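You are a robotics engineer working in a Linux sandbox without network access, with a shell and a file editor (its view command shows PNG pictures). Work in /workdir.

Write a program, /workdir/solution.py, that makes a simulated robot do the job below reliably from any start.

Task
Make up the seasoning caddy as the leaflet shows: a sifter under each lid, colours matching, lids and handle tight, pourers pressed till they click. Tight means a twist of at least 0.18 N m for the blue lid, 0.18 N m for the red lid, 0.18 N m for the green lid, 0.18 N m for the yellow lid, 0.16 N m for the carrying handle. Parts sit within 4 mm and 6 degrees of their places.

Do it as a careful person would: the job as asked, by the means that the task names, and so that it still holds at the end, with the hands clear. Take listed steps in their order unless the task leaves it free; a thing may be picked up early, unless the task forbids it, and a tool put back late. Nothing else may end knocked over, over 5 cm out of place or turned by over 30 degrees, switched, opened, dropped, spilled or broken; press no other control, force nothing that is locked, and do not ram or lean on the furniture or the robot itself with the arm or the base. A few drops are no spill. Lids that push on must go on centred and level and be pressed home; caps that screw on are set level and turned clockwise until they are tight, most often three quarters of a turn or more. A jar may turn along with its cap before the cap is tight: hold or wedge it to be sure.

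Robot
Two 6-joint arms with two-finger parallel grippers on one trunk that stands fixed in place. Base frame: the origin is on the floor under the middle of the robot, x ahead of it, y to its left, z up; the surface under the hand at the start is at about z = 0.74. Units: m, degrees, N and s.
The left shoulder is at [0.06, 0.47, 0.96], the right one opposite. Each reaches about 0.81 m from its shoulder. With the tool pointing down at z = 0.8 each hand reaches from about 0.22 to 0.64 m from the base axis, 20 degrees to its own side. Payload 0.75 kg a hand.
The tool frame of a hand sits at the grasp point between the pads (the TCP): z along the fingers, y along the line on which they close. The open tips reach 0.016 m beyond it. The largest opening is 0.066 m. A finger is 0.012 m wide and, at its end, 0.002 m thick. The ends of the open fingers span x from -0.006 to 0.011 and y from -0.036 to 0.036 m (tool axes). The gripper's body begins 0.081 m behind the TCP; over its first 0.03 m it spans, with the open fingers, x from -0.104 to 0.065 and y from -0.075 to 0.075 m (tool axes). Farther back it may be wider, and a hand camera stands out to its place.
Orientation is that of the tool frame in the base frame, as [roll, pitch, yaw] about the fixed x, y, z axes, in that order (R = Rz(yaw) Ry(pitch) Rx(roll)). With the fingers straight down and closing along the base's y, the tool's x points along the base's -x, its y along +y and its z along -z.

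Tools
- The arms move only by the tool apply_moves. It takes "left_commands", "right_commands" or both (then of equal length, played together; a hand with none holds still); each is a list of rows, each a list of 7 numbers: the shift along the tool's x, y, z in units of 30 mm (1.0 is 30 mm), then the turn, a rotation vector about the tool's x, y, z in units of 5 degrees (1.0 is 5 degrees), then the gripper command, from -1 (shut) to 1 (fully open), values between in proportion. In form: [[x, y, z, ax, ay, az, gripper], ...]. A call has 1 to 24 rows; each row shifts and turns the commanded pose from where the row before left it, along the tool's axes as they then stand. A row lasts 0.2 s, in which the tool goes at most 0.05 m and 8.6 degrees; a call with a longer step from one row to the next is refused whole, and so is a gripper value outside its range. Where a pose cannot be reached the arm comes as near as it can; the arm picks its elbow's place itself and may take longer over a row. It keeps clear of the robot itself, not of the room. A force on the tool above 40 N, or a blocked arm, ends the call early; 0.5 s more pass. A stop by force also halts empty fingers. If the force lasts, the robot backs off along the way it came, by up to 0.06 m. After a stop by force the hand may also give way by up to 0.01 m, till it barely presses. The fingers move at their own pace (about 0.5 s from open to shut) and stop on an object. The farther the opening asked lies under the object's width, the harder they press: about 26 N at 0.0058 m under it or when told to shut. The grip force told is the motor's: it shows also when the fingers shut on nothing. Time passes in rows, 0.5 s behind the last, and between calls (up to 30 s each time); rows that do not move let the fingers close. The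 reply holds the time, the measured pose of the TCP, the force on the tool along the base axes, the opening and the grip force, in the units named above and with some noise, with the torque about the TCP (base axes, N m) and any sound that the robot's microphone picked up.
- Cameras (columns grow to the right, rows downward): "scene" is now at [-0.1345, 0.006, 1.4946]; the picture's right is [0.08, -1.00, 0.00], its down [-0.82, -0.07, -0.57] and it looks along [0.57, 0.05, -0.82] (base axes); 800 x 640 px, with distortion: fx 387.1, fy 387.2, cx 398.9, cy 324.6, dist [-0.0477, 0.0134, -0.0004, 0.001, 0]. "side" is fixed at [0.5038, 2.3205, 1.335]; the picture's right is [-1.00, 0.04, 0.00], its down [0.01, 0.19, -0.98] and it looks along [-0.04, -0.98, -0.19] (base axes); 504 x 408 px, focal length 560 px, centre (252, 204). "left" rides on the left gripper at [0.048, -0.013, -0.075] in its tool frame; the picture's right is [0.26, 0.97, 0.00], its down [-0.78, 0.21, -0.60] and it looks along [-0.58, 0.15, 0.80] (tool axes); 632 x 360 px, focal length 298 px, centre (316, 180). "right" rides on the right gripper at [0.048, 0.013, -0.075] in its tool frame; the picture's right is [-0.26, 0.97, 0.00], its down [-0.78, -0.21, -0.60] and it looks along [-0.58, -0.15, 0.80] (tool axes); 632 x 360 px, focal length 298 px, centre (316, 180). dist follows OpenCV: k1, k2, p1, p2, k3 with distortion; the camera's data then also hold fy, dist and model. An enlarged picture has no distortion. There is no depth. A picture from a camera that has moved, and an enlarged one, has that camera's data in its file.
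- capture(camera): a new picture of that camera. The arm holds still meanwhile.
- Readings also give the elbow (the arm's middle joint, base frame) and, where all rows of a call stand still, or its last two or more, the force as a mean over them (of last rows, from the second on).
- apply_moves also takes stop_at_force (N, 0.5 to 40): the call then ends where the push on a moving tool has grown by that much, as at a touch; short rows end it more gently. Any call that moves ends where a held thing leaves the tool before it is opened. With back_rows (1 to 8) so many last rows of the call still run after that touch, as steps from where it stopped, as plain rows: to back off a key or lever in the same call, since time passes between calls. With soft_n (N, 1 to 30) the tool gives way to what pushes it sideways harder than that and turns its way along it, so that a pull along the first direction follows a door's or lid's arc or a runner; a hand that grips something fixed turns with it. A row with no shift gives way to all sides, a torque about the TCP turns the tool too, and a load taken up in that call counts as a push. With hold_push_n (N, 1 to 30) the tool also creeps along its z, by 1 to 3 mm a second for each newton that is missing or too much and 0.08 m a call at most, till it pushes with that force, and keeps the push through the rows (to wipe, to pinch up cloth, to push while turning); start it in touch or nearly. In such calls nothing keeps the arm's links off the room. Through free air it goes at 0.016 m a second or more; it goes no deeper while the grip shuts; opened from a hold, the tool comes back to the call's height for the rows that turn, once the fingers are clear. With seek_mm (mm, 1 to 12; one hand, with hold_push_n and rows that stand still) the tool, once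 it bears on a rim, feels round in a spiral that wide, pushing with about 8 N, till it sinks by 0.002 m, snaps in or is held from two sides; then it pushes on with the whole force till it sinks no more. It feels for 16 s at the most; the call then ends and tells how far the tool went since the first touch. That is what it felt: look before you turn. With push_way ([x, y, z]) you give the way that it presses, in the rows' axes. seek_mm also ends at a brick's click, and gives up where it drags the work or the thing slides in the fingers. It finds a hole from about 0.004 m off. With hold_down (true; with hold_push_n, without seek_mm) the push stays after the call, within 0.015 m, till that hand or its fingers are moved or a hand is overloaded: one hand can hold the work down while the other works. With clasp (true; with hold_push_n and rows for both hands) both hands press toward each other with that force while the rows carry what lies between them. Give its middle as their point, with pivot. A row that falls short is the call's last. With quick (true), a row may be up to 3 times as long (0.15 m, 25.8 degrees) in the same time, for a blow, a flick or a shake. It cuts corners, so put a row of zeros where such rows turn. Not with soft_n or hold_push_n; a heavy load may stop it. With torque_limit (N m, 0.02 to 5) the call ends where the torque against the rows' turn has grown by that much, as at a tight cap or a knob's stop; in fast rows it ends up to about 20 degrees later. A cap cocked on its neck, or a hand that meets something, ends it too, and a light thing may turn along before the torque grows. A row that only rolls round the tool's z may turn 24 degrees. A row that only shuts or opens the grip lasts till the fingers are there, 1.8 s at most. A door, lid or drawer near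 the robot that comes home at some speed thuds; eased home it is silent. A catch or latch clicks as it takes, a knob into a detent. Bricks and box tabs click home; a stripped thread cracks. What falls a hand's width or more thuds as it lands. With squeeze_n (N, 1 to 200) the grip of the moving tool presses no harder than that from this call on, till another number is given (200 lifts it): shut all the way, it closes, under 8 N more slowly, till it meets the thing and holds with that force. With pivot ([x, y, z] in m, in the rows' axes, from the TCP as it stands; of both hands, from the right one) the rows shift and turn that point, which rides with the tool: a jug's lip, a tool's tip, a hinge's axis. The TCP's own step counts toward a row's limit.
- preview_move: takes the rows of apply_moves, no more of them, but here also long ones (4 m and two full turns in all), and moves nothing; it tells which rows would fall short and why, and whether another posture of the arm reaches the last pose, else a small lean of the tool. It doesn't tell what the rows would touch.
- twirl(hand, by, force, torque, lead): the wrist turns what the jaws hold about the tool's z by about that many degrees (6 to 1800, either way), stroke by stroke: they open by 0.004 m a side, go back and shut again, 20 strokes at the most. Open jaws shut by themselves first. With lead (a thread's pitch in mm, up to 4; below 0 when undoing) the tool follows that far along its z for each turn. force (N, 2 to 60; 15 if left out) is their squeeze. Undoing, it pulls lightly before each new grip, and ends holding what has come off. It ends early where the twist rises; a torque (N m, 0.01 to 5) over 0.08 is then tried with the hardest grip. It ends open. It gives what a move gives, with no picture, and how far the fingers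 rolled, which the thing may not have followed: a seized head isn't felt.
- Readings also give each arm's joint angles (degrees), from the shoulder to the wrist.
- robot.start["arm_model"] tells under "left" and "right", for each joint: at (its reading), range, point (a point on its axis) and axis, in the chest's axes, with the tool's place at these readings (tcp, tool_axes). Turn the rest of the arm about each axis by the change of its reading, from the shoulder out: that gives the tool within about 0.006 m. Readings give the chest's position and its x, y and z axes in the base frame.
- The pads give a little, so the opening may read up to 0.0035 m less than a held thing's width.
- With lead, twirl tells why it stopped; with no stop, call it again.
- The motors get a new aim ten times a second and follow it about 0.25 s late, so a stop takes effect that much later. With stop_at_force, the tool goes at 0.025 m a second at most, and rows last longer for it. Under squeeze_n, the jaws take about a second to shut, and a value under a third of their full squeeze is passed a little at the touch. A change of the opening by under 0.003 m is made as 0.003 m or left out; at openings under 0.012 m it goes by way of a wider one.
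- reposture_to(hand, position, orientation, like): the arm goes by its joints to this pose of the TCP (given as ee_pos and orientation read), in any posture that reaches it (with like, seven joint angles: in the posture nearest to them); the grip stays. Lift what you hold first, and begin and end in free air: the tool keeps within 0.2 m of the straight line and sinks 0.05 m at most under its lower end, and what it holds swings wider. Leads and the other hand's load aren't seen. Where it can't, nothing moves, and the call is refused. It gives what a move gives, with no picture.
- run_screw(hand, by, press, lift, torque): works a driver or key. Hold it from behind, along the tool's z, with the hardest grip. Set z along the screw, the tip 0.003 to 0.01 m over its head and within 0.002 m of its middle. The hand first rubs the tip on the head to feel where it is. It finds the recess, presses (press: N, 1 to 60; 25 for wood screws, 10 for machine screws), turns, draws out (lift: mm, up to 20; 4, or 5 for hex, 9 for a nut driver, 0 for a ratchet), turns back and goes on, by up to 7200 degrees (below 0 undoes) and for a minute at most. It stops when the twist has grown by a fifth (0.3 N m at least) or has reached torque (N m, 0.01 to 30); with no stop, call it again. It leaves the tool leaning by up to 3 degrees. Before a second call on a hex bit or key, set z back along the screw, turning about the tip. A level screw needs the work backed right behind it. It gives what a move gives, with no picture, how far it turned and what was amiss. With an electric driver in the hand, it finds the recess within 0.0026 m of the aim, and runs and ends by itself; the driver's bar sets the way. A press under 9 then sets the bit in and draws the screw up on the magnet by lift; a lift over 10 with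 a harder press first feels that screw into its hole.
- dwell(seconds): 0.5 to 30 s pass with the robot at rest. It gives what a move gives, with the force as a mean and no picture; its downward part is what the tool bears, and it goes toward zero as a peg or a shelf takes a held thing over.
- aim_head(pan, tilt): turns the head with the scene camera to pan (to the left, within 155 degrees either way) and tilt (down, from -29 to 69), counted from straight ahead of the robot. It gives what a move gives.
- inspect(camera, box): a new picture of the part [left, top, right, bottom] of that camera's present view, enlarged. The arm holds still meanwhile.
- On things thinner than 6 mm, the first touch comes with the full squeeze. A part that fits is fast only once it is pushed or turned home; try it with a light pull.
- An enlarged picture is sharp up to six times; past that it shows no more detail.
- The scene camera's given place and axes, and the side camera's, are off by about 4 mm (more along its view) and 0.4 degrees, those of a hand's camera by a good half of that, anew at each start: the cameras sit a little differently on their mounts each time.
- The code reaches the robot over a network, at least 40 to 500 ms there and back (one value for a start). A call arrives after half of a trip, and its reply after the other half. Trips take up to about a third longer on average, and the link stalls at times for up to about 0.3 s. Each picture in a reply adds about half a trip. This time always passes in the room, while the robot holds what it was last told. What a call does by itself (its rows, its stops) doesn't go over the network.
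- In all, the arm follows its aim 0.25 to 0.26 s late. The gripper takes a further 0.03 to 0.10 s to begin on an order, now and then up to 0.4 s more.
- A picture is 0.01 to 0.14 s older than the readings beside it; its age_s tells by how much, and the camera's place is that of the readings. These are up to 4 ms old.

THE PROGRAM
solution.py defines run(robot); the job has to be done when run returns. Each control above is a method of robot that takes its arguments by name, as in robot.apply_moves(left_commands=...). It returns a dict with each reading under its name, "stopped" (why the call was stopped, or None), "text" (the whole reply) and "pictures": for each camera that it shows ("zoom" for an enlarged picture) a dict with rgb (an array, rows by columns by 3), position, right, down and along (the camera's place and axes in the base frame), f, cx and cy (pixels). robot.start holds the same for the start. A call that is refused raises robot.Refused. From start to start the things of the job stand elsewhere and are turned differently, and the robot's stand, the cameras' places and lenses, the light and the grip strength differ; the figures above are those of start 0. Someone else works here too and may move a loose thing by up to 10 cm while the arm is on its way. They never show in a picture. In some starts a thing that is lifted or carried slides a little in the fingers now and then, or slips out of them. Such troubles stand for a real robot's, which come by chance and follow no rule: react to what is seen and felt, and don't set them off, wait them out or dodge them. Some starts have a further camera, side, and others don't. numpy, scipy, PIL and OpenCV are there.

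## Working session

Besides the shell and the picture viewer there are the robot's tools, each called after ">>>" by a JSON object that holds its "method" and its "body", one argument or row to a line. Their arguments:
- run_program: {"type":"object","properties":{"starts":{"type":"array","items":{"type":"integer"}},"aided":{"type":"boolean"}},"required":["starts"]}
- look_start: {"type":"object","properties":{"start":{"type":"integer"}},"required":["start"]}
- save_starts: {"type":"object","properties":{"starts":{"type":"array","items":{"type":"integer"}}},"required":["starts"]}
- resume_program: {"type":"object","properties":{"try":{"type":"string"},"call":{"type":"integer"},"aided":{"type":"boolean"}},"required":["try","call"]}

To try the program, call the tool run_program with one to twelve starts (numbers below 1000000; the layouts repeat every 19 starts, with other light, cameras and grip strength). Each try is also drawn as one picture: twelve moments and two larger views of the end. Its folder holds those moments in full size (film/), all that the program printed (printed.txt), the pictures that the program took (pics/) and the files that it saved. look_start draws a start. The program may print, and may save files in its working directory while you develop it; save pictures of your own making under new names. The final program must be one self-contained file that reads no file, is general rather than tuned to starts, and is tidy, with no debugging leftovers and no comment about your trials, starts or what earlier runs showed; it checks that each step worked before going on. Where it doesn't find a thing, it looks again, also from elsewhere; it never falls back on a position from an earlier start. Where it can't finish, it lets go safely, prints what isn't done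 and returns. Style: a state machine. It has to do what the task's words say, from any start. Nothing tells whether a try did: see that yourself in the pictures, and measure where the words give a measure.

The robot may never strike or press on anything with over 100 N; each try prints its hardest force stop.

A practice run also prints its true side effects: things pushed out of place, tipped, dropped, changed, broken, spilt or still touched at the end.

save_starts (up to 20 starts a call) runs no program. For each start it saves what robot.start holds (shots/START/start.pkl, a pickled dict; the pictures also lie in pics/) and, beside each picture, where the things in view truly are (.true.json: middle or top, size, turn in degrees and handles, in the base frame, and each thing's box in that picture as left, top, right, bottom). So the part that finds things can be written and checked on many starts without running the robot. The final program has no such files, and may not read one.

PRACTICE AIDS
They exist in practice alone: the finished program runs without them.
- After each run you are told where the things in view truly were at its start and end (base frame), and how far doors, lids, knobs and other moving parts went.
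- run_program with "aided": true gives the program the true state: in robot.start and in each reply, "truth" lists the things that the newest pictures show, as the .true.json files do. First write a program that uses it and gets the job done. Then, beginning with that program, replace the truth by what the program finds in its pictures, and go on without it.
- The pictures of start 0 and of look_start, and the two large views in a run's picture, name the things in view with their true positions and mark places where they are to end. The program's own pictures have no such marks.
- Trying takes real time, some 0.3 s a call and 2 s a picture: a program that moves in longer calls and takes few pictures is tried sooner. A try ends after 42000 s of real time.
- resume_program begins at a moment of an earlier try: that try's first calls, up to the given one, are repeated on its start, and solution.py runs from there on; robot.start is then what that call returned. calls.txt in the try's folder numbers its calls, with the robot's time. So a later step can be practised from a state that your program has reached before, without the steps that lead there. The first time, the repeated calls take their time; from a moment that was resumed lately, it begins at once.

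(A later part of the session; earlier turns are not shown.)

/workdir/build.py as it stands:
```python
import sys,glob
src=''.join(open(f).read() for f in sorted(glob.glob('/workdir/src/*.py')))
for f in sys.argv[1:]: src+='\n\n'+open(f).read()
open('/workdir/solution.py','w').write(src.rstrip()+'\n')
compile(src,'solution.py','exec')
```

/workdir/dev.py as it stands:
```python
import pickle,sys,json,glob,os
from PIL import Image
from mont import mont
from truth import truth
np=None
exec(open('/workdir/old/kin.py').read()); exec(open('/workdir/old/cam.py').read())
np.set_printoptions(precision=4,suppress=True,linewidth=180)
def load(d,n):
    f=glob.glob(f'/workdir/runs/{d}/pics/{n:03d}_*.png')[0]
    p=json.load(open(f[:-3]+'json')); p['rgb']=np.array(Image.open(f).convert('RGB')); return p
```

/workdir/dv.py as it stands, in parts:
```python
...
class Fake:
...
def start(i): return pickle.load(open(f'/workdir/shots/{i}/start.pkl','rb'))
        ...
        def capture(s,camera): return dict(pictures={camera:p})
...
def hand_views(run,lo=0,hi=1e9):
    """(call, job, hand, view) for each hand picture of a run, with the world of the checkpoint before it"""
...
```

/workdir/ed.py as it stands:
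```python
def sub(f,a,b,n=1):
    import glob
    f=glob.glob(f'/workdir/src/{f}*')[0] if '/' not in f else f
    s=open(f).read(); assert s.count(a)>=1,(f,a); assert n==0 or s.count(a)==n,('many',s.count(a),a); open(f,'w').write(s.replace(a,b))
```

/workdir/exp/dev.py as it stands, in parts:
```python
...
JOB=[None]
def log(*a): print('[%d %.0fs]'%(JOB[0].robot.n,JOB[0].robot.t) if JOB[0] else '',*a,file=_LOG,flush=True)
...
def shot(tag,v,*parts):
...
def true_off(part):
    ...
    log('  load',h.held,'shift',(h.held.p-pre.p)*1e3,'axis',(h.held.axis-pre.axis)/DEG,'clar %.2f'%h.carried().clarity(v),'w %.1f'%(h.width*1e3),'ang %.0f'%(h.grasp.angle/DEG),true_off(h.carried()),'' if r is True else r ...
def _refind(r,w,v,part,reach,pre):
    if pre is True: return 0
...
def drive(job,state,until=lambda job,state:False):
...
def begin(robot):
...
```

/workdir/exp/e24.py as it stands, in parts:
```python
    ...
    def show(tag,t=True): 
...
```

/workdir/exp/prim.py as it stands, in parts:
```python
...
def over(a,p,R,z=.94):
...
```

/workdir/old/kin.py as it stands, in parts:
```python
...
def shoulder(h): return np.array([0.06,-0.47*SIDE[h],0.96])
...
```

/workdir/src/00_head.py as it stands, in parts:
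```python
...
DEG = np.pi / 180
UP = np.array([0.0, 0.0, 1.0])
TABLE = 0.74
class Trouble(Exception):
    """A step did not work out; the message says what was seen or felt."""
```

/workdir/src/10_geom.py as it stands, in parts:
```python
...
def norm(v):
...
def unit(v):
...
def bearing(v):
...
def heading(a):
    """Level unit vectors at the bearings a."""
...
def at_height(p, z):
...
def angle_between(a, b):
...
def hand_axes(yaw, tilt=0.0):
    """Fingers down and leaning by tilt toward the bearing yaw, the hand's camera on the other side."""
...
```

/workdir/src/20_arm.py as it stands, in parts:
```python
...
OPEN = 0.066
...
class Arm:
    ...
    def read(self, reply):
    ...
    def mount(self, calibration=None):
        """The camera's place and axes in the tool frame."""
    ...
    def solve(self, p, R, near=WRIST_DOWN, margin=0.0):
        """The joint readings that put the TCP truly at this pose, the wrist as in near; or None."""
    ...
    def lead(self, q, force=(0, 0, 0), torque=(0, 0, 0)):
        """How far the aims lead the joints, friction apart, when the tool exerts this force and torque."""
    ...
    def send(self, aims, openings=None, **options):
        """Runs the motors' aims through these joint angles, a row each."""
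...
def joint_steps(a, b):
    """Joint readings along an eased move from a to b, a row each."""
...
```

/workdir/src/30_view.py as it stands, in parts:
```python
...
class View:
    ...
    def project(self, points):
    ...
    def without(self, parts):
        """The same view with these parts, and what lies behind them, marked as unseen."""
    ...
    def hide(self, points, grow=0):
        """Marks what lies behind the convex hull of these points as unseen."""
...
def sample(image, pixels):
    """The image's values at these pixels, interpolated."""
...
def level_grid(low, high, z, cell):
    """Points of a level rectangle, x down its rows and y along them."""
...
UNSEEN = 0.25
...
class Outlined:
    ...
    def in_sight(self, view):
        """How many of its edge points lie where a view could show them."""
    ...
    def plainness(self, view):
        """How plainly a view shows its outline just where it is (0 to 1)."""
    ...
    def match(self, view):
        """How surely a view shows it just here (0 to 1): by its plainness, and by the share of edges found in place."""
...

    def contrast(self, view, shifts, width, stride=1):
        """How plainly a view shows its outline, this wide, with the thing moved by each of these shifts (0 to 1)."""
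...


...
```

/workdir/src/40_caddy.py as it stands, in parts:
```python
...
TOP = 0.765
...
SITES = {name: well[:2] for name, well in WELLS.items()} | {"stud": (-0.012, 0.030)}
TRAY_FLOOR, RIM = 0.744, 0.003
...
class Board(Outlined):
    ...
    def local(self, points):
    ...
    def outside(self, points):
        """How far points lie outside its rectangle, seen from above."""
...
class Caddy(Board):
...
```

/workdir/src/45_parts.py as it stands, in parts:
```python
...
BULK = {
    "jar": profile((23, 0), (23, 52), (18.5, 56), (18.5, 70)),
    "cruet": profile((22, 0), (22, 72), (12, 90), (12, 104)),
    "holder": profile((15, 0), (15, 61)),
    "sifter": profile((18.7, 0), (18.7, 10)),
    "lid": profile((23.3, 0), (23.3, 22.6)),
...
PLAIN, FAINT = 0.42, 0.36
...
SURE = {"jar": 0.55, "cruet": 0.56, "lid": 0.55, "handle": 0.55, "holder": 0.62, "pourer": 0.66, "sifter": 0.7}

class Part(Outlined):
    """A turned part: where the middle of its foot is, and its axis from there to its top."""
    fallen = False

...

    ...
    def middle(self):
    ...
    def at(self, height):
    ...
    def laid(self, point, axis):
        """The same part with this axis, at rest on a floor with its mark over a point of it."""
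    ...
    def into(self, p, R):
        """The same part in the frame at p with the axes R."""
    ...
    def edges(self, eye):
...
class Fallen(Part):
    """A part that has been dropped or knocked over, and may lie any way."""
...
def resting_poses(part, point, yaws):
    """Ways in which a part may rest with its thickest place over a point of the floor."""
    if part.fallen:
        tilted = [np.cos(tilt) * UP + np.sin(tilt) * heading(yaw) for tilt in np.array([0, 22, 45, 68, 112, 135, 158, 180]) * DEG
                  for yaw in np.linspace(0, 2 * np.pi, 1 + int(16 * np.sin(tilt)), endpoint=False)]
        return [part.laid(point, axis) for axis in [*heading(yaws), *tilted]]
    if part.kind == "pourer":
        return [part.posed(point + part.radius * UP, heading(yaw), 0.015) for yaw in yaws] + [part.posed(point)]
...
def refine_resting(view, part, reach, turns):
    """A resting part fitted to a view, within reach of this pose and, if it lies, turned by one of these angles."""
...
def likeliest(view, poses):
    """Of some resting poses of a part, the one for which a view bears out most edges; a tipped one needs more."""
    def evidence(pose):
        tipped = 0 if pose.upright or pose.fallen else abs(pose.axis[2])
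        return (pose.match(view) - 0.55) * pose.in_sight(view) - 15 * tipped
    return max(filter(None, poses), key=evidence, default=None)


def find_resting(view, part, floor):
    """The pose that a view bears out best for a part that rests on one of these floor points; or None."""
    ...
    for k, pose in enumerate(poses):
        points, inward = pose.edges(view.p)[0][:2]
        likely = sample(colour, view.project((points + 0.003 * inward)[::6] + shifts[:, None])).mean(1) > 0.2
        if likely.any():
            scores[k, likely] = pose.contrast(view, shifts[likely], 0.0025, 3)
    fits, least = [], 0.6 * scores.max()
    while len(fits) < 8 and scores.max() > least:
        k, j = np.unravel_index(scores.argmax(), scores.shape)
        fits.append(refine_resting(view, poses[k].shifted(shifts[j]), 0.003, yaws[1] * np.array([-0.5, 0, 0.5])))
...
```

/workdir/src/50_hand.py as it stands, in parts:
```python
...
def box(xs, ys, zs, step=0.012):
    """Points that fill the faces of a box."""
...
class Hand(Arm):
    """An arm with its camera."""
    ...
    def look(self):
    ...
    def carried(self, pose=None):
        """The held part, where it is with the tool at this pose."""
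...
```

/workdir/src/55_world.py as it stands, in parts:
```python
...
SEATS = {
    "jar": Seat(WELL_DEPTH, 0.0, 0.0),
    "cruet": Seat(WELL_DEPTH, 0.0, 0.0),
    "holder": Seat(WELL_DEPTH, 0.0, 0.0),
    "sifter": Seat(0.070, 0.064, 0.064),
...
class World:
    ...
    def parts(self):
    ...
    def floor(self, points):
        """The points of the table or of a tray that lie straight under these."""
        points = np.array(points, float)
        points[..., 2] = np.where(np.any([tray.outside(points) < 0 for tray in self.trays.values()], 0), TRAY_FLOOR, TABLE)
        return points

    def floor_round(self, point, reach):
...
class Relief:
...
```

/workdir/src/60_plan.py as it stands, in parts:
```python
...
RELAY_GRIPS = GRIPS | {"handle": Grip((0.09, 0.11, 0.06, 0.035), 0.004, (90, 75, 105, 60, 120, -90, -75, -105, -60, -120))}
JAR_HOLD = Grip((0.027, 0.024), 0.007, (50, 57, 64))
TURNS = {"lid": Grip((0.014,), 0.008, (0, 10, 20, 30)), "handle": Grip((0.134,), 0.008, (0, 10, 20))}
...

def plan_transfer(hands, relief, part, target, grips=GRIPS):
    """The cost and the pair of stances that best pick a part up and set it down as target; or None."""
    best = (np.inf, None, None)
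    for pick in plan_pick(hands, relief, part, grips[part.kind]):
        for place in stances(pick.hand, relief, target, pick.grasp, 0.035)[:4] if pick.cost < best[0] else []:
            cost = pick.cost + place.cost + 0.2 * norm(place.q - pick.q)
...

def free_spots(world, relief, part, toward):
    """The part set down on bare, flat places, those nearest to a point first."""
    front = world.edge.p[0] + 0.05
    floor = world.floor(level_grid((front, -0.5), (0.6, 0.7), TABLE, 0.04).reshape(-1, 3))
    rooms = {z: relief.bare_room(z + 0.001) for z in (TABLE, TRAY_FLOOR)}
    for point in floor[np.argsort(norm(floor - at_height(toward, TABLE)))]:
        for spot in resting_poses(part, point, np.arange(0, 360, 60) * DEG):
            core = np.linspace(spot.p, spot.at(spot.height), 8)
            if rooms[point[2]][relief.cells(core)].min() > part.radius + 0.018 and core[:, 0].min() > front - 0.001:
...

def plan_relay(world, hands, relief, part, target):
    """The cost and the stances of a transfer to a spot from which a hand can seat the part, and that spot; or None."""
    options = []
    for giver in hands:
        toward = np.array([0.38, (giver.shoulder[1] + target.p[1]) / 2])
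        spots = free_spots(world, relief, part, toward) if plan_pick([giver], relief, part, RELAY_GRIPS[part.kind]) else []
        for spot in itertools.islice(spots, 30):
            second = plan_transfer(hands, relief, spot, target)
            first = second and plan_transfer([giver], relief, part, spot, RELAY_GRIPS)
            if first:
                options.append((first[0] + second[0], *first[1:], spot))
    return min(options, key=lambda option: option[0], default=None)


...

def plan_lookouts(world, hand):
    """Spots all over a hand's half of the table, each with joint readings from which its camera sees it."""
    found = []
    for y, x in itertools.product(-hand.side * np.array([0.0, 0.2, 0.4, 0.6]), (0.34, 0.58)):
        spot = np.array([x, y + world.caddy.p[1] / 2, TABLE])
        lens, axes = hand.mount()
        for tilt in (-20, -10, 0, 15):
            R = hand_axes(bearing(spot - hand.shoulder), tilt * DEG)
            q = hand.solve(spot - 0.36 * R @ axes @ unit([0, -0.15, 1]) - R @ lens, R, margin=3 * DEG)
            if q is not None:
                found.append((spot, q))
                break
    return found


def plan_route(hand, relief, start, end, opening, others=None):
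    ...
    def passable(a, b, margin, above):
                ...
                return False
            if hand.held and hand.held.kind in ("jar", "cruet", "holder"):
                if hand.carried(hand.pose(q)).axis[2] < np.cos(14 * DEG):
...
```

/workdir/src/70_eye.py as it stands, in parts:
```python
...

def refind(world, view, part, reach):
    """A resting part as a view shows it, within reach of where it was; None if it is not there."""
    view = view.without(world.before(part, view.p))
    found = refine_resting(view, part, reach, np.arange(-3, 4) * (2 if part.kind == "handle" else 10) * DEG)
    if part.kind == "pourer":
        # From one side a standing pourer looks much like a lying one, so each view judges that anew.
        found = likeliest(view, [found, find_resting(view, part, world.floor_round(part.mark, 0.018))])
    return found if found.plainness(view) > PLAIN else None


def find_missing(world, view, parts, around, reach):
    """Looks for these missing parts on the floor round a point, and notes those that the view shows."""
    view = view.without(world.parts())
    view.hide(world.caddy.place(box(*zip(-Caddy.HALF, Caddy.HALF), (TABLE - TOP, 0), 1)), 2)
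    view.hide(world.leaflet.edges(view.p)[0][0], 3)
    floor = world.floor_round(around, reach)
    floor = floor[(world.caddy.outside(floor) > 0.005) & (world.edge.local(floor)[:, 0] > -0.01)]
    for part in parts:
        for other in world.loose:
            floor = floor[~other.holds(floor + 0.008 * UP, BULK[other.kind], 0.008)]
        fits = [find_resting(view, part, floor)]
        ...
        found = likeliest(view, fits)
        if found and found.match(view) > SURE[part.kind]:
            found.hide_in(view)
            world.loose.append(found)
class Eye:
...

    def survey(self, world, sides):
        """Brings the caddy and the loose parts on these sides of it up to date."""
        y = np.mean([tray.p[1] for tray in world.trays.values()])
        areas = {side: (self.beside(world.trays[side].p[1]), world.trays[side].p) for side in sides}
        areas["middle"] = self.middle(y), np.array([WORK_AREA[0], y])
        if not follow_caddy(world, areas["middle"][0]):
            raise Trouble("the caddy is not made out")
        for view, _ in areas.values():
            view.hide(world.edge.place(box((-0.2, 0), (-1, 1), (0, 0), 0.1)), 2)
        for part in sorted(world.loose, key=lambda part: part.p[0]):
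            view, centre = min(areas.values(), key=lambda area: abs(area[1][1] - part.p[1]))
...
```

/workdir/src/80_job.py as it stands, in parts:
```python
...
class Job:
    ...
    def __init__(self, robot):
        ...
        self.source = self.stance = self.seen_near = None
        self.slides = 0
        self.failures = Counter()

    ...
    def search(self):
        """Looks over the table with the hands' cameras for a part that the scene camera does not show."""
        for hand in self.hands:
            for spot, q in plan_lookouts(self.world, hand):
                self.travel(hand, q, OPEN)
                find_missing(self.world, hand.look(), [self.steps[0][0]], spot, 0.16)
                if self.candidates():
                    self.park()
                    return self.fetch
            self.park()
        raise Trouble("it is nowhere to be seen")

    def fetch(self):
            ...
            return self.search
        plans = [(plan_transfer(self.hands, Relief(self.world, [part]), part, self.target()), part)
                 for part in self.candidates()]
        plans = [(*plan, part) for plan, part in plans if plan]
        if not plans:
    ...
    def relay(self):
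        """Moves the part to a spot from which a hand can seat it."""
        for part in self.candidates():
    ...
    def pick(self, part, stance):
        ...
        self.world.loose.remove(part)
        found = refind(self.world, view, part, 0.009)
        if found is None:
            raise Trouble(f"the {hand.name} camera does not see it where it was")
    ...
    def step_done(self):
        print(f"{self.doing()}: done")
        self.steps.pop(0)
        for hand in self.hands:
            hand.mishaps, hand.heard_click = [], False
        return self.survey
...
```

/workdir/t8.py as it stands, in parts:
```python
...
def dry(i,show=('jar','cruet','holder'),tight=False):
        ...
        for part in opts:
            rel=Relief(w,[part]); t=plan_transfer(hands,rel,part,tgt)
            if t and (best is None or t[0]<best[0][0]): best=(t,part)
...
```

```bash
cd /workdir && cat > tmp/e.py <<'EOF'
from ed import sub
sub('30','''    def contrast(self, view, shifts, width, stride=1):''','''    def evidence(self, view):
        """How many more of its edges a view bears out than would match by chance."""
        return (self.match(view) - 0.55) * self.in_sight(view)

    def contrast(self, view, shifts, width, stride=1):''')
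sub('45','''    def evidence(pose):
        tipped = 0 if pose.upright or pose.fallen else abs(pose.axis[2])
        return (pose.match(view) - 0.55) * pose.in_sight(view) - 15 * tipped
    return max(filter(None, poses), key=evidence, default=None)
''','''    def worth(pose):
        return pose.evidence(view) - (0 if pose.upright or pose.fallen else 15 * abs(pose.axis[2]))
    return max(filter(None, poses), key=worth, default=None)
''')
sub('45','''        points, inward = pose.edges(view.p)[0][:2]
        likely = sample(colour, view.project((points + 0.003 * inward)[::6] + shifts[:, None])).mean(1) > 0.2
        if likely.any():
            scores[k, likely] = pose.contrast(view, shifts[likely], 0.0025, 3)
    fits, least = [], 0.6 * scores.max()
    while len(fits) < 8 and scores.max() > least:
''','''        groups = pose.edges(view.p)
        for points, inward, *_ in groups[:1]:
            likely = sample(colour, view.project((points + 0.003 * inward)[::6] + shifts[:, None])).mean(1) > 0.2
            scores[k, likely] = pose.contrast(view, shifts[likely], 0.0025, 3)
        if part.fallen:
            # A pose that shows few edges matches more easily by chance.
            scores[k] = (scores[k] - UNSEEN) * np.sqrt(sum(len(group[0]) for group in groups))
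    fits, (count, least) = [], (20, 0) if part.fallen else (8, 0.6 * scores.max())
    while len(fits) < count and scores.max() > least:
''')
sub('45','''        tilted = [np.cos(tilt) * UP + np.sin(tilt) * heading(yaw) for tilt in np.array([0, 22, 45, 68, 112, 135, 158, 180]) * DEG
                  for yaw in np.linspace(0, 2 * np.pi, 1 + int(16 * np.sin(tilt)), endpoint=False)]
        return [part.laid(point, axis) for axis in [*heading(yaws), *tilted]]
''','''        tilts = np.array([0, 22, 45, 68, 112, 135, 158, 180]) * DEG
        tilted = [np.cos(tilt) * UP + np.sin(tilt) * heading(yaw) for tilt in tilts
                  for yaw in np.linspace(0, 2 * np.pi, 1 + int(16 * np.sin(tilt)), endpoint=False)]
        return [part.laid(point, axis) for axis in [*heading(yaws), *tilted]]
''')
sub('55','''        """The points of the table or of a tray that lie straight under these."""
        points = np.array(points, float)
        points[..., 2] = np.where(np.any([tray.outside(points) < 0 for tray in self.trays.values()], 0), TRAY_FLOOR, TABLE)
        return points
''','''        """The points of the table, a tray or the caddy's top that lie straight under these."""
        points = np.array(points, float)
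        points[..., 2] = TABLE
        for board, z in [*((tray, TRAY_FLOOR) for tray in self.trays.values()), (self.caddy, TOP)]:
            points[board.outside(points) < 0, 2] = z
        return points
''')
sub('70','''def refind(world, view, part, reach):
    """A resting part as a view shows it, within reach of where it was; None if it is not there."""
    view = view.without(world.before(part, view.p))
    found = refine_resting(view, part, reach, np.arange(-3, 4) * (2 if part.kind == "handle" else 10) * DEG)
    if part.kind == "pourer":
        # From one side a standing pourer looks much like a lying one, so each view judges that anew.
        found = likeliest(view, [found, find_resting(view, part, world.floor_round(part.mark, 0.018))])
    return found if found.plainness(view) > PLAIN else None
''','''def refind(world, view, part, reach, doubt=False):
    """A resting part as a view shows it, within reach of where it was; or None. In doubt, it may have fallen over."""
    view, floor = view.without(world.before(part, view.p)), world.floor_round(part.mark, 0.018)
    found = refine_resting(view, part, reach, np.arange(-3, 4) * (2 if part.kind == "handle" else 10) * DEG)
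    if part.kind == "pourer" or part.fallen:
        # From one side their ways of resting look much alike, so each view judges that anew.
        found = likeliest(view, [found, find_resting(view, part, floor)])
    elif doubt:
        standing = Fallen(part.kind, part.colour, found.p, found.axis)
        fallen = find_resting(view, standing, floor) or standing
        if fallen.axis @ found.axis < np.cos(20 * DEG) and fallen.evidence(view) > max(standing.evidence(view), 0) + AMPLE:
            found = fallen
    return found if found.plainness(view) > PLAIN else None
''')
sub('70','''    view = view.without(world.parts())
    view.hide(world.caddy.place(box(*zip(-Caddy.HALF, Caddy.HALF), (TABLE - TOP, 0), 1)), 2)
    view.hide(world.leaflet.edges(view.p)[0][0], 3)
    floor = world.floor_round(around, reach)
    floor = floor[(world.caddy.outside(floor) > 0.005) & (world.edge.local(floor)[:, 0] > -0.01)]
    for part in parts:''','''    view = view.without(world.parts())
    view.hide(world.leaflet.edges(view.p)[0][0], 3)
    floor = world.floor_round(around, reach)
    floor = floor[world.edge.local(floor)[:, 0] > -0.01]
    if not any(part.fallen for part in parts):
        view.hide(world.caddy.place(box(*zip(-Caddy.HALF, Caddy.HALF), (TABLE - TOP, 0), 1)), 2)
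        floor = floor[world.caddy.outside(floor) > 0.005]
    for part in parts:''')
sub('70','''        if found and found.match(view) > SURE[part.kind]:
''','''        if found and found.match(view) > SURE[part.kind] and (found.evidence(view) > AMPLE or not part.fallen):
''')
sub('45','''

class Part(Outlined):''','''# The evidence from which a part counts as found fallen.
AMPLE = 8


class Part(Outlined):''')
sub('70','''    def survey(self, world, sides):
        """Brings the caddy and the loose parts on these sides of it up to date."""
        y = np.mean([tray.p[1] for tray in world.trays.values()])
        areas = {side: (self.beside(world.trays[side].p[1]), world.trays[side].p) for side in sides}
        areas["middle"] = self.middle(y), np.array([WORK_AREA[0], y])
        if not follow_caddy(world, areas["middle"][0]):
            raise Trouble("the caddy is not made out")
        for view, _ in areas.values():
            view.hide(world.edge.place(box((-0.2, 0), (-1, 1), (0, 0), 0.1)), 2)
''','''    def areas(self, world, sides):
        """Views of the table on these sides of the caddy and in the middle, each with the point that it is aimed at."""
        y = np.mean([tray.p[1] for tray in world.trays.values()])
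        areas = {side: (self.beside(world.trays[side].p[1]), world.trays[side].p) for side in sides}
        areas["middle"] = self.middle(y), np.array([WORK_AREA[0], y])
        if not follow_caddy(world, areas["middle"][0]):
            raise Trouble("the caddy is not made out")
        for view, _ in areas.values():
            view.hide(world.edge.place(box((-0.2, 0), (-1, 1), (0, 0), 0.1)), 2)
        return areas

    def survey(self, world, sides):
        """Brings the caddy and the loose parts on these sides of it up to date."""
        areas = self.areas(world, sides)
''')
sub('60','''JAR_HOLD =''','''# A fallen part is gripped near its middle, at whatever angle lets the hand turn it up again.
FALLEN_GRIPS = {kind: Grip((height,), 0.006, (45, 30, 60, 15, -45, -30, -60, 75, 90, -75, 105, -105, 120, -120, 135, -135))
                for kind, height in {"jar": 0.037, "cruet": 0.045, "holder": 0.033, "lid": 0.012}.items()}
JAR_HOLD =''')
sub('60','''def plan_transfer(hands, relief, part, target, grips=GRIPS):
    """The cost and the pair of stances that best pick a part up and set it down as target; or None."""
    best = (np.inf, None, None)
    for pick in plan_pick(hands, relief, part, grips[part.kind]):
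''','''def relay_grip(part):
    return (RELAY_GRIPS | FALLEN_GRIPS if part.fallen else RELAY_GRIPS)[part.kind]


def plan_transfer(hands, relief, part, target, grip):
    """The cost and the pair of stances that best pick a part up and set it down as target; or None."""
    best = (np.inf, None, None)
    for pick in plan_pick(hands, relief, part, grip):
''')
sub('60','''def free_spots(world, relief, part, toward):
    """The part set down on bare, flat places, those nearest to a point first."""
    front = world.edge.p[0] + 0.05
    floor = world.floor(level_grid((front, -0.5), (0.6, 0.7), TABLE, 0.04).reshape(-1, 3))
    rooms = {z: relief.bare_room(z + 0.001) for z in (TABLE, TRAY_FLOOR)}
    for point in floor[np.argsort(norm(floor - at_height(toward, TABLE)))]:
        for spot in resting_poses(part, point, np.arange(0, 360, 60) * DEG):
''','''def free_spots(world, relief, part, toward, lying=False):
    """The part set down on bare, flat places, those nearest to a point first; as it usually rests, or else lying."""
    front, yaws = world.edge.p[0] + 0.05, np.arange(0, 360, 60) * DEG
    floor = world.floor(level_grid((front, -0.5), (0.6, 0.7), TABLE, 0.04).reshape(-1, 3))
    floor = floor[floor[:, 2] < TOP]
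    rooms = {z: relief.bare_room(z + 0.001) for z in (TABLE, TRAY_FLOOR)}
    for point in floor[np.argsort(norm(floor - at_height(toward, TABLE)))]:
        for spot in [part.laid(point, axis) for axis in heading(yaws)] if lying else \\
                resting_poses(Part(part.kind, part.colour), point, yaws):
''')
sub('60','''def plan_relay(world, hands, relief, part, target):
    """The cost and the stances of a transfer to a spot from which a hand can seat the part, and that spot; or None."""
    options = []
    for giver in hands:
        toward = np.array([0.38, (giver.shoulder[1] + target.p[1]) / 2])
        spots = free_spots(world, relief, part, toward) if plan_pick([giver], relief, part, RELAY_GRIPS[part.kind]) else []
        for spot in itertools.islice(spots, 30):
            second = plan_transfer(hands, relief, spot, target)
            first = second and plan_transfer([giver], relief, part, spot, RELAY_GRIPS)
            if first:
                options.append((first[0] + second[0], *first[1:], spot))
    return min(options, key=lambda option: option[0], default=None)
''','''def plan_relay(world, hands, relief, part, target, lying=False):
    """The cost and the stances of a transfer to a spot from which a hand can seat the part, and that spot; or None.

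    A fallen part that cannot be stood up at once is first laid so that it can.
    """
    options, grip = [], relay_grip(part)
    for giver in hands:
        toward = np.array([0.38, (giver.shoulder[1] + target.p[1]) / 2])
        spots = free_spots(world, relief, part, toward, lying) if plan_pick([giver], relief, part, grip) else []
        for spot in itertools.islice(spots, 30):
            if lying:
                second = plan_transfer([giver], relief, spot, spot.laid(world.floor(spot.mark), UP), grip)
            else:
                second = plan_transfer(hands, relief, spot, target, GRIPS[part.kind])
            first = second and plan_transfer([giver], relief, part, spot, grip)
            if first:
                options.append((first[0] + second[0], *first[1:], spot))
    if not options and part.fallen and not lying:
        return plan_relay(world, hands, relief, part, target, lying=True)
    return min(options, key=lambda option: option[0], default=None)
''')
sub('60','''def plan_lookouts(world, hand):
    """Spots all over a hand's half of the table, each with joint readings from which its camera sees it."""
    found = []
    for y, x in itertools.product(-hand.side * np.array([0.0, 0.2, 0.4, 0.6]), (0.34, 0.58)):
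        spot = np.array([x, y + world.caddy.p[1] / 2, TABLE])
        lens, axes = hand.mount()
        for tilt in (-20, -10, 0, 15):
            R = hand_axes(bearing(spot - hand.shoulder), tilt * DEG)
            q = hand.solve(spot - 0.36 * R @ axes @ unit([0, -0.15, 1]) - R @ lens, R, margin=3 * DEG)
            if q is not None:
                found.append((spot, q))
                break
    return found
''','''def plan_lookouts(world, hand, aside):
    """Spots all over a hand's half of the table, each with joint readings from which its camera sees it aslant.

    As far as the arm allows, the line of sight is turned by the angle aside from the way to the spot.
    """
    relief, (lens, axes) = Relief(world), hand.mount()
    for y, x in itertools.product(-hand.side * np.array([0.0, 0.2, 0.4, 0.6]), (0.32, 0.56)):
        spot = np.array([x, y + world.caddy.p[1] / 2, TABLE])
        for way, tilt in itertools.product(aside + np.array([0, -40, 40, -80, 80, -120, 120]) * DEG, (10 * DEG, 0)):
            R = hand_axes(bearing(spot - hand.shoulder) + way, tilt)
            q = hand.solve(spot - 0.34 * R @ axes @ unit([0, -0.15, 1]) - R @ lens, R, margin=5 * DEG)
            if q is not None and relief.clears(hand.points(q, OPEN), 0.03, 0.03):
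                yield spot, q
                break
''')
sub('60','''            if hand.held and hand.held.kind in ("jar", "cruet", "holder"):''','''            if hand.held and hand.held.kind in ("jar", "cruet", "holder") and not hand.held.fallen:''')
sub('80','''        """Looks over the table with the hands' cameras for a part that the scene camera does not show."""
        for hand in self.hands:
            for spot, q in plan_lookouts(self.world, hand):
                self.travel(hand, q, OPEN)
                find_missing(self.world, hand.look(), [self.steps[0][0]], spot, 0.16)
                if self.candidates():
                    self.park()
                    return self.fetch
            self.park()
        raise Trouble("it is nowhere to be seen")
''','''        """Looks all over the table for a part that has not been seen standing, and that may have fallen."""
        part = self.steps[0][0]
        for view, spot, reach in self.search_views():
            for wanted in (part, Fallen(part.kind, part.colour)):
                find_missing(self.world, view, [wanted], spot, reach)
                if self.candidates():
                    self.park()
                    return self.fetch
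        raise Trouble("it is nowhere to be seen")

    def search_views(self):
        """Views with the spot and the reach to search in each: every other time the scene camera's, then the hands'."""
        self.searches += 1
        if self.searches % 2:
            yield from ((view, spot, 0.25) for view, spot in self.eye.areas(self.world, SIDES).values())
        for hand in self.hands:
            for spot, q in plan_lookouts(self.world, hand, (self.searches % 3 - 1) * 60 * DEG):
                self.travel(hand, q, OPEN)
                yield hand.look(), spot, 0.16
            self.park()
''')
sub('80','''        self.slides = 0
''','''        self.slides = self.searches = 0
''')
sub('80','''        plans = [(plan_transfer(self.hands, Relief(self.world, [part]), part, self.target()), part)
                 for part in self.candidates()]
''','''        plans = [(plan_transfer(self.hands, Relief(self.world, [part]), part, self.target(), GRIPS[part.kind]), part)
                 for part in self.candidates() if not part.fallen]
''')
sub('80','''        """Moves the part to a spot from which a hand can seat it."""''','''        """Moves the part to a spot from which a hand can seat it; stands it up again if it has fallen."""''')
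sub('80','''        found = refind(self.world, view, part, 0.009)
''','''        found = refind(self.world, view, part, 0.009, doubt=self.failures[len(self.steps)] > 0)
''')
sub('80','''        self.steps.pop(0)
''','''        self.steps.pop(0)
        self.searches = 0
''')
EOF
PYTHONPATH=. python3 tmp/e.py; sed -i 's/t=plan_transfer(hands,rel,part,tgt)/t=plan_transfer(hands,rel,part,tgt,GRIPS[part.kind])/' t8.py; sed -i 's/def _refind(r,w,v,part,reach,pre):/def _refind(r,w,v,part,reach,pre):/' exp/dev.py
python3 t68.py 0 > tmp/o0 & python3 t68.py 1 > tmp/o1; wait; cat tmp/o0 tmp/o1
```

```text
  2:101 blue jar      89 | d 4 a  3 m0.81 e42  5s false  | d 2 a  0 m0.82 e40 | d 0 a  1 m0.83 e48
  2:259 sifter        12 | d 3 a  1 m0.95 e36 13s false m0.76 e11 | d 1 a  1 m0.91 e33 | d 1 a 17 m0.94 e34
  3:147 green jar      1 | d 7 a  0 m0.79 e33  6s false m0.36 e-14 | d 3 a  1 m0.79 e32 | d 3 a  0 m0.77 e23
  3:394 green lid    179 | d 2 a  2 m0.80 e39  5s false  m0.25 e-13 | d 0 a  1 m0.81 e41 | d 1 a  1 m0.85 e46
  3:477 orange cruet  90 | d 0 a  1 m0.66 e19  6s false  m0.57 e 1 | d 1 a  1 m0.67 e16
  5:114 red jar        0 | d 6 a  1 m0.77 e29  6s false m0.46 e-3 | d 2 a  0 m0.81 e26 | d 3 a  0 m0.79 e24
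  5:357 green lid    158 | d11 a179 m0.65 e11  5s false  m0.55 e 1 | d 8 a132 m0.66 e12
  5:444 orange cruet  96 | d 6 a  1 m0.66 e14  5s false  m0.56 e 1 | d 0 a  1 m0.71 e22 | d 5 a  5 m0.61 e10
 55:117 red jar        0 | d 2 a  0 m0.82 e37  6s false m0.41 e-6 | d 2 a  0 m0.77 e28 | d 3 a  0 m0.84 e28
 55:345 red lid       74 | d 2 a  2 m0.79 e27  5s false  | d 1 a  2 m0.78 e27 | d 1 a  3 m0.85 e21
 55:531 holder        60 | d 2 a  1 m0.78 e30 12s false  m0.65 e 9 | d18 a138 m0.72 e11 | d 1 a  0 m0.82 e30
  2:151 green jar    119 | d 4 a  2 m0.78 e36  5s false  m0.38 e-11 | d23 a 77 m0.51 e-3 | d 4 a  4 m0.63 e13
   3:94 blue jar      89 | d 9 a  1 m0.84 e46  5s false  | d 2 a  1 m0.83 e44 | d 1 a  1 m0.82 e42
  3:332 blue lid       1 | d 3 a  0 m0.84 e33  5s false  m0.56 e 1 | d 0 a  0 m0.85 e34 | d 1 a  1 m0.80 e27
  3:450 black cruet   90 | d154 a 96 m0.57 e 3  6s false  m0.61 e 8 | d 0 a  0 m0.62 e11
   5:86 blue jar       1 | d 4 a  1 m0.87 e41  5s false m0.41 e-6 | d 4 a  1 m0.82 e34 | d 3 a  1 m0.85 e30
  5:142 green jar     90 | d 3 a  2 m0.81 e44  5s false  | d 1 a  1 m0.84 e47 | d 2 a  1 m0.79 e41
  5:385 yellow lid    89 | d 4 a166 m0.80 e12  4s false m0.59 e 4 | d 2 a  1 m0.86 e36
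  55:88 blue jar      94 | d 1 a  2 m0.86 e53  6s false m0.29 e-12 | d 3 a  1 m0.84 e42 | d 2 a  2 m0.80 e41
 55:289 sifter         0 | d 0 a  1 m0.93 e35 11s false  m0.91 e34 | d 2 a  1 m0.95 e37
 55:403 yellow lid    17 | d 1 a  1 m0.80 e29  5s false  m0.55 e-0 | d 1 a  0 m0.70 e14 | d 2 a  1 m0.67 e14
```

```bash
cd /workdir && cat > t70.py <<'EOF'
from t67 import *
from t8 import d
for n,w,vs,f in refs():
    hands=[Hand(Fake(start(int(n.split(':')[0])%19)),s) for s in('left','right')]
    site=f.colour if f.colour in SITES else 'blue'; tgt=w.seat(Part(f.kind,f.colour),site,SEATS[f.kind].rest); part=f; s='%7s %-12s %3.0f'%(n,f,np.arccos(f.axis[2])/DEG); t=time.time()
    for k in range(3):
        r=plan_relay(w,hands,Relief(w),part,tgt)
        if not r: s+=' NONE'; break
        c,a,b,spot=r; h=a.hand; h.q=a.q; h.held=part.into(a.p,a.R)
        route=plan_route(h,Relief(w),h.solve(a.p+.04*UP,a.R,a.q),raised(h,b.q,b.p[2]+.035),.046); h.held=None
        s+=' | %s>%.0f %s (%.2f %.2f)%s%s'%(d(a),b.cost,'lying' if spot.fallen else 'up',*spot.p[:2],'' if route else ' !ROUTE','' if viewpoint(Relief(w),a,part.mark,clearance(part,a)) is not None else ' !VIEW'); part=spot
        if not spot.fallen: break
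    print(s,'%.0fs'%(time.time()-t),flush=True)
EOF
cat > t71.py <<'EOF'
from dv import *
import re
rows=[]
for run in ('047_start41','047_start43','048_start54','048_start58','047_start49'):
    calls={int(m[1]):m[2] for m in re.finditer(r'\[(\d+) \d+s\]   refind (.*?) \[',open(f'runs/{run}/dev.log').read())}
    for n,w,H,v in hand_views(run):
        if n in calls:
            opts=[p for p in w.loose if str(p)==calls[n]]
            if not opts: continue
            part=min(opts,key=lambda p:norm(p.p-H.pose()[0])); w.loose.remove(part)
            if part.kind=='pourer': continue
            found=refind(w,v,part,.009)
            if not found: continue
            u=v.without(w.before(part,v.p)); st=Fallen(part.kind,part.colour,found.p,found.axis); f=find_resting(u,st,w.floor_round(part.mark,.018)) or st
            rows.append((part.kind,f.evidence(u)-max(st.evidence(u),0),angle_between(f.axis,found.axis)/DEG,st.evidence(u),run,n))
for k in BULK:
    r=[x for x in rows if x[0]==k]
    if r: print(k,len(r),'standing ev min %.0f'%min(x[3] for x in r),'turned:',[(round(x[1]),round(x[2]),x[4][-2:],x[5]) for x in r if x[2]>20])
EOF
python3 t70.py > tmp/o0 2>&1 & python3 t71.py > tmp/o1 2>&1; wait; cat tmp/o0 tmp/o1
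```

```text
  2:101 blue jar      89 | l75/5>0 lying (0.44 0.51) | l45/0>0 up (0.41 -0.06) 11s
  2:151 green jar    119 | l90/4>0 lying (0.42 0.54) | l45/0>0 up (0.45 -0.06) 15s
  2:259 sifter        12 | r0/0>0 up (0.41 -0.06) 4s
   3:94 blue jar      89 | l90/4>0 lying (0.40 0.30) | l45/0>0 up (0.59 0.30) 10s
  3:147 green jar      1 | l30/1>0 up (0.55 0.22) 7s
  3:332 blue lid       1 | r45/0>0 up (0.31 -0.02) 17s
  3:394 green lid    179 | r135/6>1 lying (0.43 -0.09) | r45/0>0 up (0.31 -0.02) 24s
  3:450 black cruet   90 NONE 0s
  3:477 orange cruet  90 | l60/4>0 up (0.59 0.30) 3s
   5:86 blue jar       1 | r30/0>0 up (0.55 -0.06) 6s
  5:114 red jar        0 | r30/0>0 up (0.55 -0.06) 7s
  5:142 green jar     90 | l45/1>0 up (0.47 -0.06) 4s
  5:357 green lid    158 NONE 0s
  5:385 yellow lid    89 | r-45/2>0 up (0.31 -0.10) 16s
  5:444 orange cruet  96 NONE 0s
  55:88 blue jar      94 | l75/4>0 lying (0.38 0.50) | l45/0>0 up (0.30 -0.06) 18s
 55:117 red jar        0 | r30/0>0 up (0.54 -0.10) 7s
 55:289 sifter         0 | r20/1>0 up (0.50 -0.10) 9s
 55:345 red lid       74 | r45/0>0 up (0.50 -0.10) 8s
 55:403 yellow lid    17 | r45/0>0 up (0.54 -0.10) 8s
 55:531 holder        60 | l60/1>0 up (0.54 0.22) 3s
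jar 20 standing ev min 16 turned: []
cruet 10 standing ev min 10 turned: [(0, 179, '43', 883), (11, 179, '54', 806), (9, 179, '54', 830)]
holder 5 standing ev min 23 turned: []
sifter 20 standing ev min 28 turned: [(0, 73, '54', 207), (0, 75, '49', 199)]
lid 20 standing ev min 24 turned: []
handle 7 standing ev min 6 turned: []
```

```bash
cd /workdir && cat > tmp/e.py <<'EOF'
from ed import sub
sub('45','''    """Of some resting poses of a part, the one for which a view bears out most edges; a tipped one needs more."""
    def worth(pose):
        return pose.evidence(view) - (0 if pose.upright or pose.fallen else 15 * abs(pose.axis[2]))
    return max(filter(None, poses), key=worth, default=None)
''','''    """Of some resting poses of a part, the one for which a view bears out most edges; an odd one needs more."""
    return max(filter(None, poses), key=lambda pose: pose.evidence(view) - 15 * pose.oddness(), default=None)
''')
sub('45','''    def at(self, height):
        return self.p + height * self.axis
''','''    def oddness(self):
        """How unlikely it is to rest with this axis, from 0 to 1."""
        return 0.0 if self.upright else abs(self.axis[2])

    def at(self, height):
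        return self.p + height * self.axis
''')
sub('45','''    fallen = True

''','''    fallen = True

    def oddness(self):
        return max(-self.axis[2], 0.0) if self.height > 2 * self.radius else 0.0

''')
sub('70','''        fallen = find_resting(view, standing, floor) or standing
        if fallen.axis @ found.axis < np.cos(20 * DEG) and fallen.evidence(view) > max(standing.evidence(view), 0) + AMPLE:
''','''        fallen = find_resting(view, standing, floor) or standing
        if fallen.axis @ found.axis < np.cos(20 * DEG) and fallen.evidence(view) > max(standing.evidence(view) + 3, AMPLE):
''')
sub('60','''                options.append((first[0] + second[0], *first[1:], spot))''','''                options.append((first[0] + second[0] + 3 * norm(spot.p - part.p), *first[1:], spot))''')
EOF
PYTHONPATH=. python3 tmp/e.py
cat > exp/drops.py <<'EOF'
VERBOSE=False
RNG=np.random.default_rng(int(os.getcwd().split('start')[-1]) if 'runs' in os.getcwd() else 0)
DROPPED=set(); KINDS=('jar','sifter','lid','cruet','pourer','holder','handle')
def drop_on_the_way(job,share):
    hand=job.carrier(); entry=SEATS[hand.held.kind].entry
    options=stances(hand,Relief(job.world),job.target(),hand.grasp,0.03)
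    if not options: return
    stance=min(options,key=lambda s:s.cost+0.2*norm(s.q-hand.q))
    q=hand.solve(*job.over_seat(hand,stance.R,entry+0.016),stance.q)
    route=q is not None and plan_route(hand,Relief(job.world),hand.q,q,hand.width)
    if not route: return
    qs=[q for a,b in itertools.pairwise(route) for q in joint_steps(a,b)]
    k=int(share*len(qs)); qs=qs[:k+3]; kind=hand.held.kind
    before=[np.array(t['centre']) for t in job.robot.capture(camera='scene')['truth'] if kind in t['name']]
    log('DROP',hand.held,'row',k,'of',len(qs),'foot',hand.carried(hand.pose(qs[min(k+1,len(qs)-1)])).p*1e3)
    hand.send([q+hand.lead(q) for q in qs],[0 if j<k else hand.width+.008 for j in range(len(qs))]); hand.grip(0.0)
    for t in job.robot.capture(camera='scene')['truth']:
        if kind in t['name'] and all(norm(t['centre']-b)>.002 for b in before): log('LANDED',t['name'],t['centre'],t['tilt'])
    raise Trouble('dropped on purpose')
_place0=Job.place
def place(job):
    if len(job.steps) not in DROPPED and job.steps[0][0].kind in KINDS:
        DROPPED.add(len(job.steps)); drop_on_the_way(job,RNG.uniform(.1,1))
    return _place0(job)
Job.place=place
def screw(job):
    part,site=job.steps[0]; return job.step_done
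Job.screw=screw
def press(job): return job.step_done
Job.press=press
def give_up(job):
    part,site=job.steps[0]; log('GAVEUP',job.doing()); print('GAVE UP',job.doing())
    if any(h.held for h in job.hands): return None
    job.steps=[s for s in job.steps if s is not job.steps[0] and not(s[1]==site and part.kind in('jar','cruet'))]; job.searches=0
    return job.survey
Job.give_up=give_up
def step_done(job):
    log('DONE',job.doing(),'failures',job.failures[len(job.steps)]); job.steps.pop(0); job.searches=0
    for hand in job.hands: hand.mishaps, hand.heard_click = [], False
    return job.survey
Job.step_done=step_done
_down0=Job.set_down
def set_down(job,stance,part):
    log('  set down',part,'lying' if part.fallen else 'up','ang %.0f'%(stance.grasp.angle/DEG),part.p*1e3); _down0(job,stance,part)
    job.robot.capture(camera='scene'); log('     then',true_off(part))
Job.set_down=set_down
_miss0=find_missing
def find_missing(world,view,parts,around,reach):
    n=len(world.loose); _miss0(world,view,parts,around,reach)
    for f in world.loose[n:]:
        if JOB[0].world: log('  found',type(f).__name__,f,f.middle*1e3,'match %.2f ev %.0f'%(f.match(view),f.evidence(view)),true_off(f)); f.fallen and shot('found',view,f)
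def run(robot):
    sys.stdout=open(os.devnull,'w'); job=begin(robot); drive(job,job.set_up)
EOF
python3 build.py exp/dev.py exp/drops.py; python3 t71.py
```

```text
jar 20 standing ev min 16 turned: []
cruet 10 standing ev min 10 turned: []
holder 5 standing ev min 23 turned: []
sifter 20 standing ev min 28 turned: [(0, 73, '54', 207), (0, 75, '49', 199)]
lid 20 standing ev min 24 turned: []
handle 7 standing ev min 6 turned: []
```

>>> {"method": "run_program", "body": {
  "starts": [6,8,17,11],
  "aided": true
}}

```text
start 6: the program ran to its end; ended at 1762 s after 973 calls; force stops 0; side effects: caddy sifter2 is still touched; picture: runs/051_start6/film.png
truly, at the start (base frame, m): bamboo caddy middle [0.492, 0.094, 0.761], turned 162.0 degrees; salt jar middle [0.513, 0.316, 0.779], turned 66.0 degrees; sifter middle [0.379, -0.238, 0.745], turned -170.0 degrees; chilli jar middle [0.425, 0.489, 0.779], turned -117.0 degrees; sifter middle [0.473, -0.258, 0.749], turned 56.0 degrees; pepper jar middle [0.448, 0.39, 0.779], turned -90.0 degrees; sifter middle [0.443, -0.323, 0.749], turned -108.0 degrees; cumin jar middle [0.533, 0.449, 0.779], turned -15.0 degrees; sifter middle [0.615, -0.271, 0.749], turned -148.0 degrees; soy cruet middle [0.606, 0.367, 0.796], turned 56.0 degrees; vinegar cruet middle [0.602, 0.465, 0.796], turned 67.0 degrees; toothpick holder middle [0.608, 0.299, 0.774], turned 58.0 degrees; blue lid middle [0.538, -0.165, 0.755], turned -90.0 degrees; red lid middle [0.45, -0.188, 0.755], turned 22.0 degrees; green lid middle [0.538, -0.335, 0.755], turned -90.0 degrees; yellow lid middle [0.538, -0.25, 0.755], turned -90.0 degrees
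truly, at the end (base frame, m): bamboo caddy middle [0.425, 0.07, 0.761], turned -1.0 degrees; salt jar middle [0.316, 0.034, 0.787], turned 114.0 degrees; sifter middle [0.408, -0.165, 0.754], turned -14.0 degrees; chilli jar middle [0.387, 0.034, 0.787], turned 63.0 degrees; sifter middle [0.46, 0.033, 0.821], turned -75.0 degrees; pepper jar middle [0.46, 0.032, 0.787], turned -146.0 degrees; sifter middle [0.53, 0.031, 0.974], turned 164.0 degrees; cumin jar middle [0.533, 0.028, 0.787], turned 145.0 degrees; sifter middle [0.387, 0.035, 0.821], turned -122.0 degrees; soy cruet middle [0.606, 0.367, 0.796], turned 56.0 degrees; vinegar cruet middle [0.602, 0.465, 0.796], turned 67.0 degrees; toothpick holder middle [0.61, 0.297, 0.774], turned 61.0 degrees; blue lid middle [0.538, -0.161, 0.755], turned -90.0 degrees; red lid middle [0.451, -0.185, 0.755], turned 22.0 degrees; green lid middle [0.538, -0.331, 0.755], turned -90.0 degrees; yellow lid middle [0.538, -0.246, 0.755], turned -90.0 degrees

start 8: the program ran to its end; ended at 5280 s after 1868 calls; force stops 0; side effects: caddy pourer1 on the floor; picture: runs/051_start8/film.png
truly, at the start (base frame, m): bamboo caddy middle [0.424, -0.03, 0.761], turned -107.0 degrees; salt jar middle [0.4, 0.19, 0.779], turned -7.0 degrees; sifter middle [0.348, -0.251, 0.749], turned -90.0 degrees; chilli jar middle [0.273, 0.366, 0.775], turned -6.0 degrees; sifter middle [0.498, -0.357, 0.749], turned -2.0 degrees; pepper jar middle [0.364, 0.299, 0.779], turned -36.0 degrees; sifter middle [0.337, -0.317, 0.749], turned 134.0 degrees; cumin jar middle [0.436, 0.393, 0.779], turned 39.0 degrees; sifter middle [0.348, -0.449, 0.749], turned -90.0 degrees; soy cruet middle [0.522, 0.25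, 0.796], turned 52.0 degrees; vinegar cruet middle [0.528, 0.375, 0.796], turned -90.0 degrees; toothpick holder middle [0.598, 0.374, 0.77], turned -165.0 degrees; blue lid middle [0.469, -0.271, 0.755], turned 62.0 degrees; red lid middle [0.523, -0.435, 0.755], turned -90.0 degrees; green lid middle [0.455, -0.445, 0.755], turned -79.0 degrees; yellow lid middle [0.407, -0.355, 0.755], turned -150.0 degrees
truly, at the end (base frame, m): bamboo caddy middle [0.38, 0.055, 0.761], turned -8.0 degrees; salt jar middle [0.268, 0.032, 0.787], turned -46.0 degrees; chilli jar middle [0.307, 0.005, 0.789], turned 149.0 degrees; sifter middle [0.419, -0.039, 0.758], turned -164.0 degrees; pepper jar middle [0.412, 0.013, 0.787], turned -39.0 degrees; cumin jar middle [0.312, -0.141, 0.775], turned -48.0 degrees; soy cruet middle [0.278, 0.107, 0.804], turned -152.0 degrees; vinegar cruet middle [0.492, 0.079, 0.804], turned -175.0 degrees; toothpick holder middle [0.487, 0.273, 0.759], turned -40.0 degrees; blue lid middle [0.268, 0.032, 0.824], turned -96.0 degrees; red lid middle [0.536, -0.442, 0.755], turned -86.0 degrees; green lid middle [0.412, 0.013, 0.824], turned -84.0 degrees; yellow lid middle [0.481, 0.002, 0.77], turned -127.0 degrees; black pourer middle [0.278, 0.107, 0.868], turned -71.0 degrees; carrying handle middle [0.372, 0.086, 0.846], turned -84.0 degrees

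start 17: the program ran to its end; ended at 2857 s after 1254 calls; force stops 0; side effects: none; picture: runs/051_start17/film.png
truly, at the start (base frame, m): bamboo caddy middle [0.457, -0.03, 0.761], turned -89.0 degrees; salt jar middle [0.483, 0.201, 0.779], turned -85.0 degrees; sifter middle [0.398, -0.251, 0.749], turned -90.0 degrees; chilli jar middle [0.394, 0.374, 0.779], turned 176.0 degrees; sifter middle [0.417, -0.311, 0.749], turned -75.0 degrees; pepper jar middle [0.385, 0.277, 0.779], turned -85.0 degrees; sifter middle [0.398, -0.383, 0.749], turned -90.0 degrees; cumin jar middle [0.467, 0.37, 0.779], turned -85.0 degrees; sifter middle [0.398, -0.449, 0.749], turned -90.0 degrees; soy cruet middle [0.543, 0.295, 0.796], turned -99.0 degrees; vinegar cruet middle [0.556, 0.379, 0.796], turned -85.0 degrees; toothpick holder middle [0.572, 0.209, 0.774], turned -85.0 degrees; blue lid middle [0.499, -0.251, 0.755], turned 121.0 degrees; red lid middle [0.601, -0.412, 0.755], turned -141.0 degrees; green lid middle [0.523, -0.447, 0.755], turned 2.0 degrees; yellow lid middle [0.488, -0.35, 0.755], turned -90.0 degrees
truly, at the end (base frame, m): bamboo caddy middle [0.392, 0.047, 0.761], turned -6.0 degrees; salt jar middle [0.281, 0.02, 0.787], turned 174.0 degrees; chilli jar middle [0.351, 0.014, 0.787], turned 148.0 degrees; pepper jar middle [0.42, 0.03, 0.789], turned -169.0 degrees; cumin jar middle [0.495, 0.0, 0.787], turned -2.0 degrees; sifter middle [0.528, -0.211, 0.752], turned -96.0 degrees; soy cruet middle [0.287, 0.096, 0.804], turned -167.0 degrees; vinegar cruet middle [0.504, 0.072, 0.804], turned -115.0 degrees; toothpick holder middle [0.446, 0.081, 0.782], turned -47.0 degrees; blue lid middle [0.281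, 0.02, 0.824], turned -50.0 degrees; red lid middle [0.351, 0.014, 0.824], turned -76.0 degrees; green lid middle [0.411, 0.066, 0.789], turned 14.0 degrees; yellow lid middle [0.495, 0.0, 0.824], turned -159.0 degrees; black pourer middle [0.424, 0.137, 0.753], turned -55.0 degrees; orange pourer middle [0.504, 0.072, 0.868], turned -96.0 degrees; carrying handle middle [0.383, 0.078, 0.846], turned -122.0 degrees

start 11: the program ran to its end; ended at 3058 s after 1654 calls; force stops 0; side effects: none; picture: runs/051_start11/film.png
truly, at the start (base frame, m): bamboo caddy middle [0.43, 0.138, 0.761], turned 77.0 degrees; salt jar middle [0.48, 0.371, 0.779], turned -88.0 degrees; sifter middle [0.401, -0.122, 0.749], turned -88.0 degrees; chilli jar middle [0.385, 0.539, 0.779], turned -88.0 degrees; sifter middle [0.376, -0.187, 0.749], turned 136.0 degrees; pepper jar middle [0.368, 0.435, 0.779], turned 58.0 degrees; sifter middle [0.405, -0.254, 0.749], turned -88.0 degrees; cumin jar middle [0.475, 0.541, 0.779], turned -88.0 degrees; sifter middle [0.406, -0.32, 0.749], turned -88.0 degrees; soy cruet middle [0.543, 0.465, 0.796], turned 123.0 degrees; vinegar cruet middle [0.565, 0.544, 0.796], turned -88.0 degrees; toothpick holder middle [0.588, 0.393, 0.774], turned 122.0 degrees; blue lid middle [0.47, -0.183, 0.755], turned -131.0 degrees; red lid middle [0.592, -0.295, 0.755], turned 83.0 degrees; green lid middle [0.466, -0.268, 0.755], turned 10.0 degrees; yellow lid middle [0.55, -0.209, 0.755], turned 61.0 degrees
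truly, at the end (base frame, m): bamboo caddy middle [0.392, 0.087, 0.761], turned -6.0 degrees; salt jar middle [0.281, 0.059, 0.787], turned -129.0 degrees; sifter middle [0.381, -0.107, 0.753], turned -172.0 degrees; chilli jar middle [0.353, 0.054, 0.787], turned -22.0 degrees; sifter middle [0.376, -0.187, 0.749], turned 136.0 degrees; pepper jar middle [0.423, 0.046, 0.787], turned -118.0 degrees; cumin jar middle [0.496, 0.038, 0.787], turned -108.0 degrees; soy cruet middle [0.289, 0.135, 0.804], turned -57.0 degrees; vinegar cruet middle [0.504, 0.113, 0.804], turned -111.0 degrees; toothpick holder middle [0.445, 0.186, 0.755], turned -122.0 degrees; blue lid middle [0.281, 0.059, 0.824], turned 52.0 degrees; red lid middle [0.535, -0.067, 0.757], turned -47.0 degrees; green lid middle [0.33, -0.077, 0.764], turned 6.0 degrees; yellow lid middle [0.496, 0.038, 0.824], turned 87.0 degrees; black pourer middle [0.289, 0.135, 0.868], turned -119.0 degrees; orange pourer middle [0.504, 0.113, 0.868], turned -55.0 degrees
```

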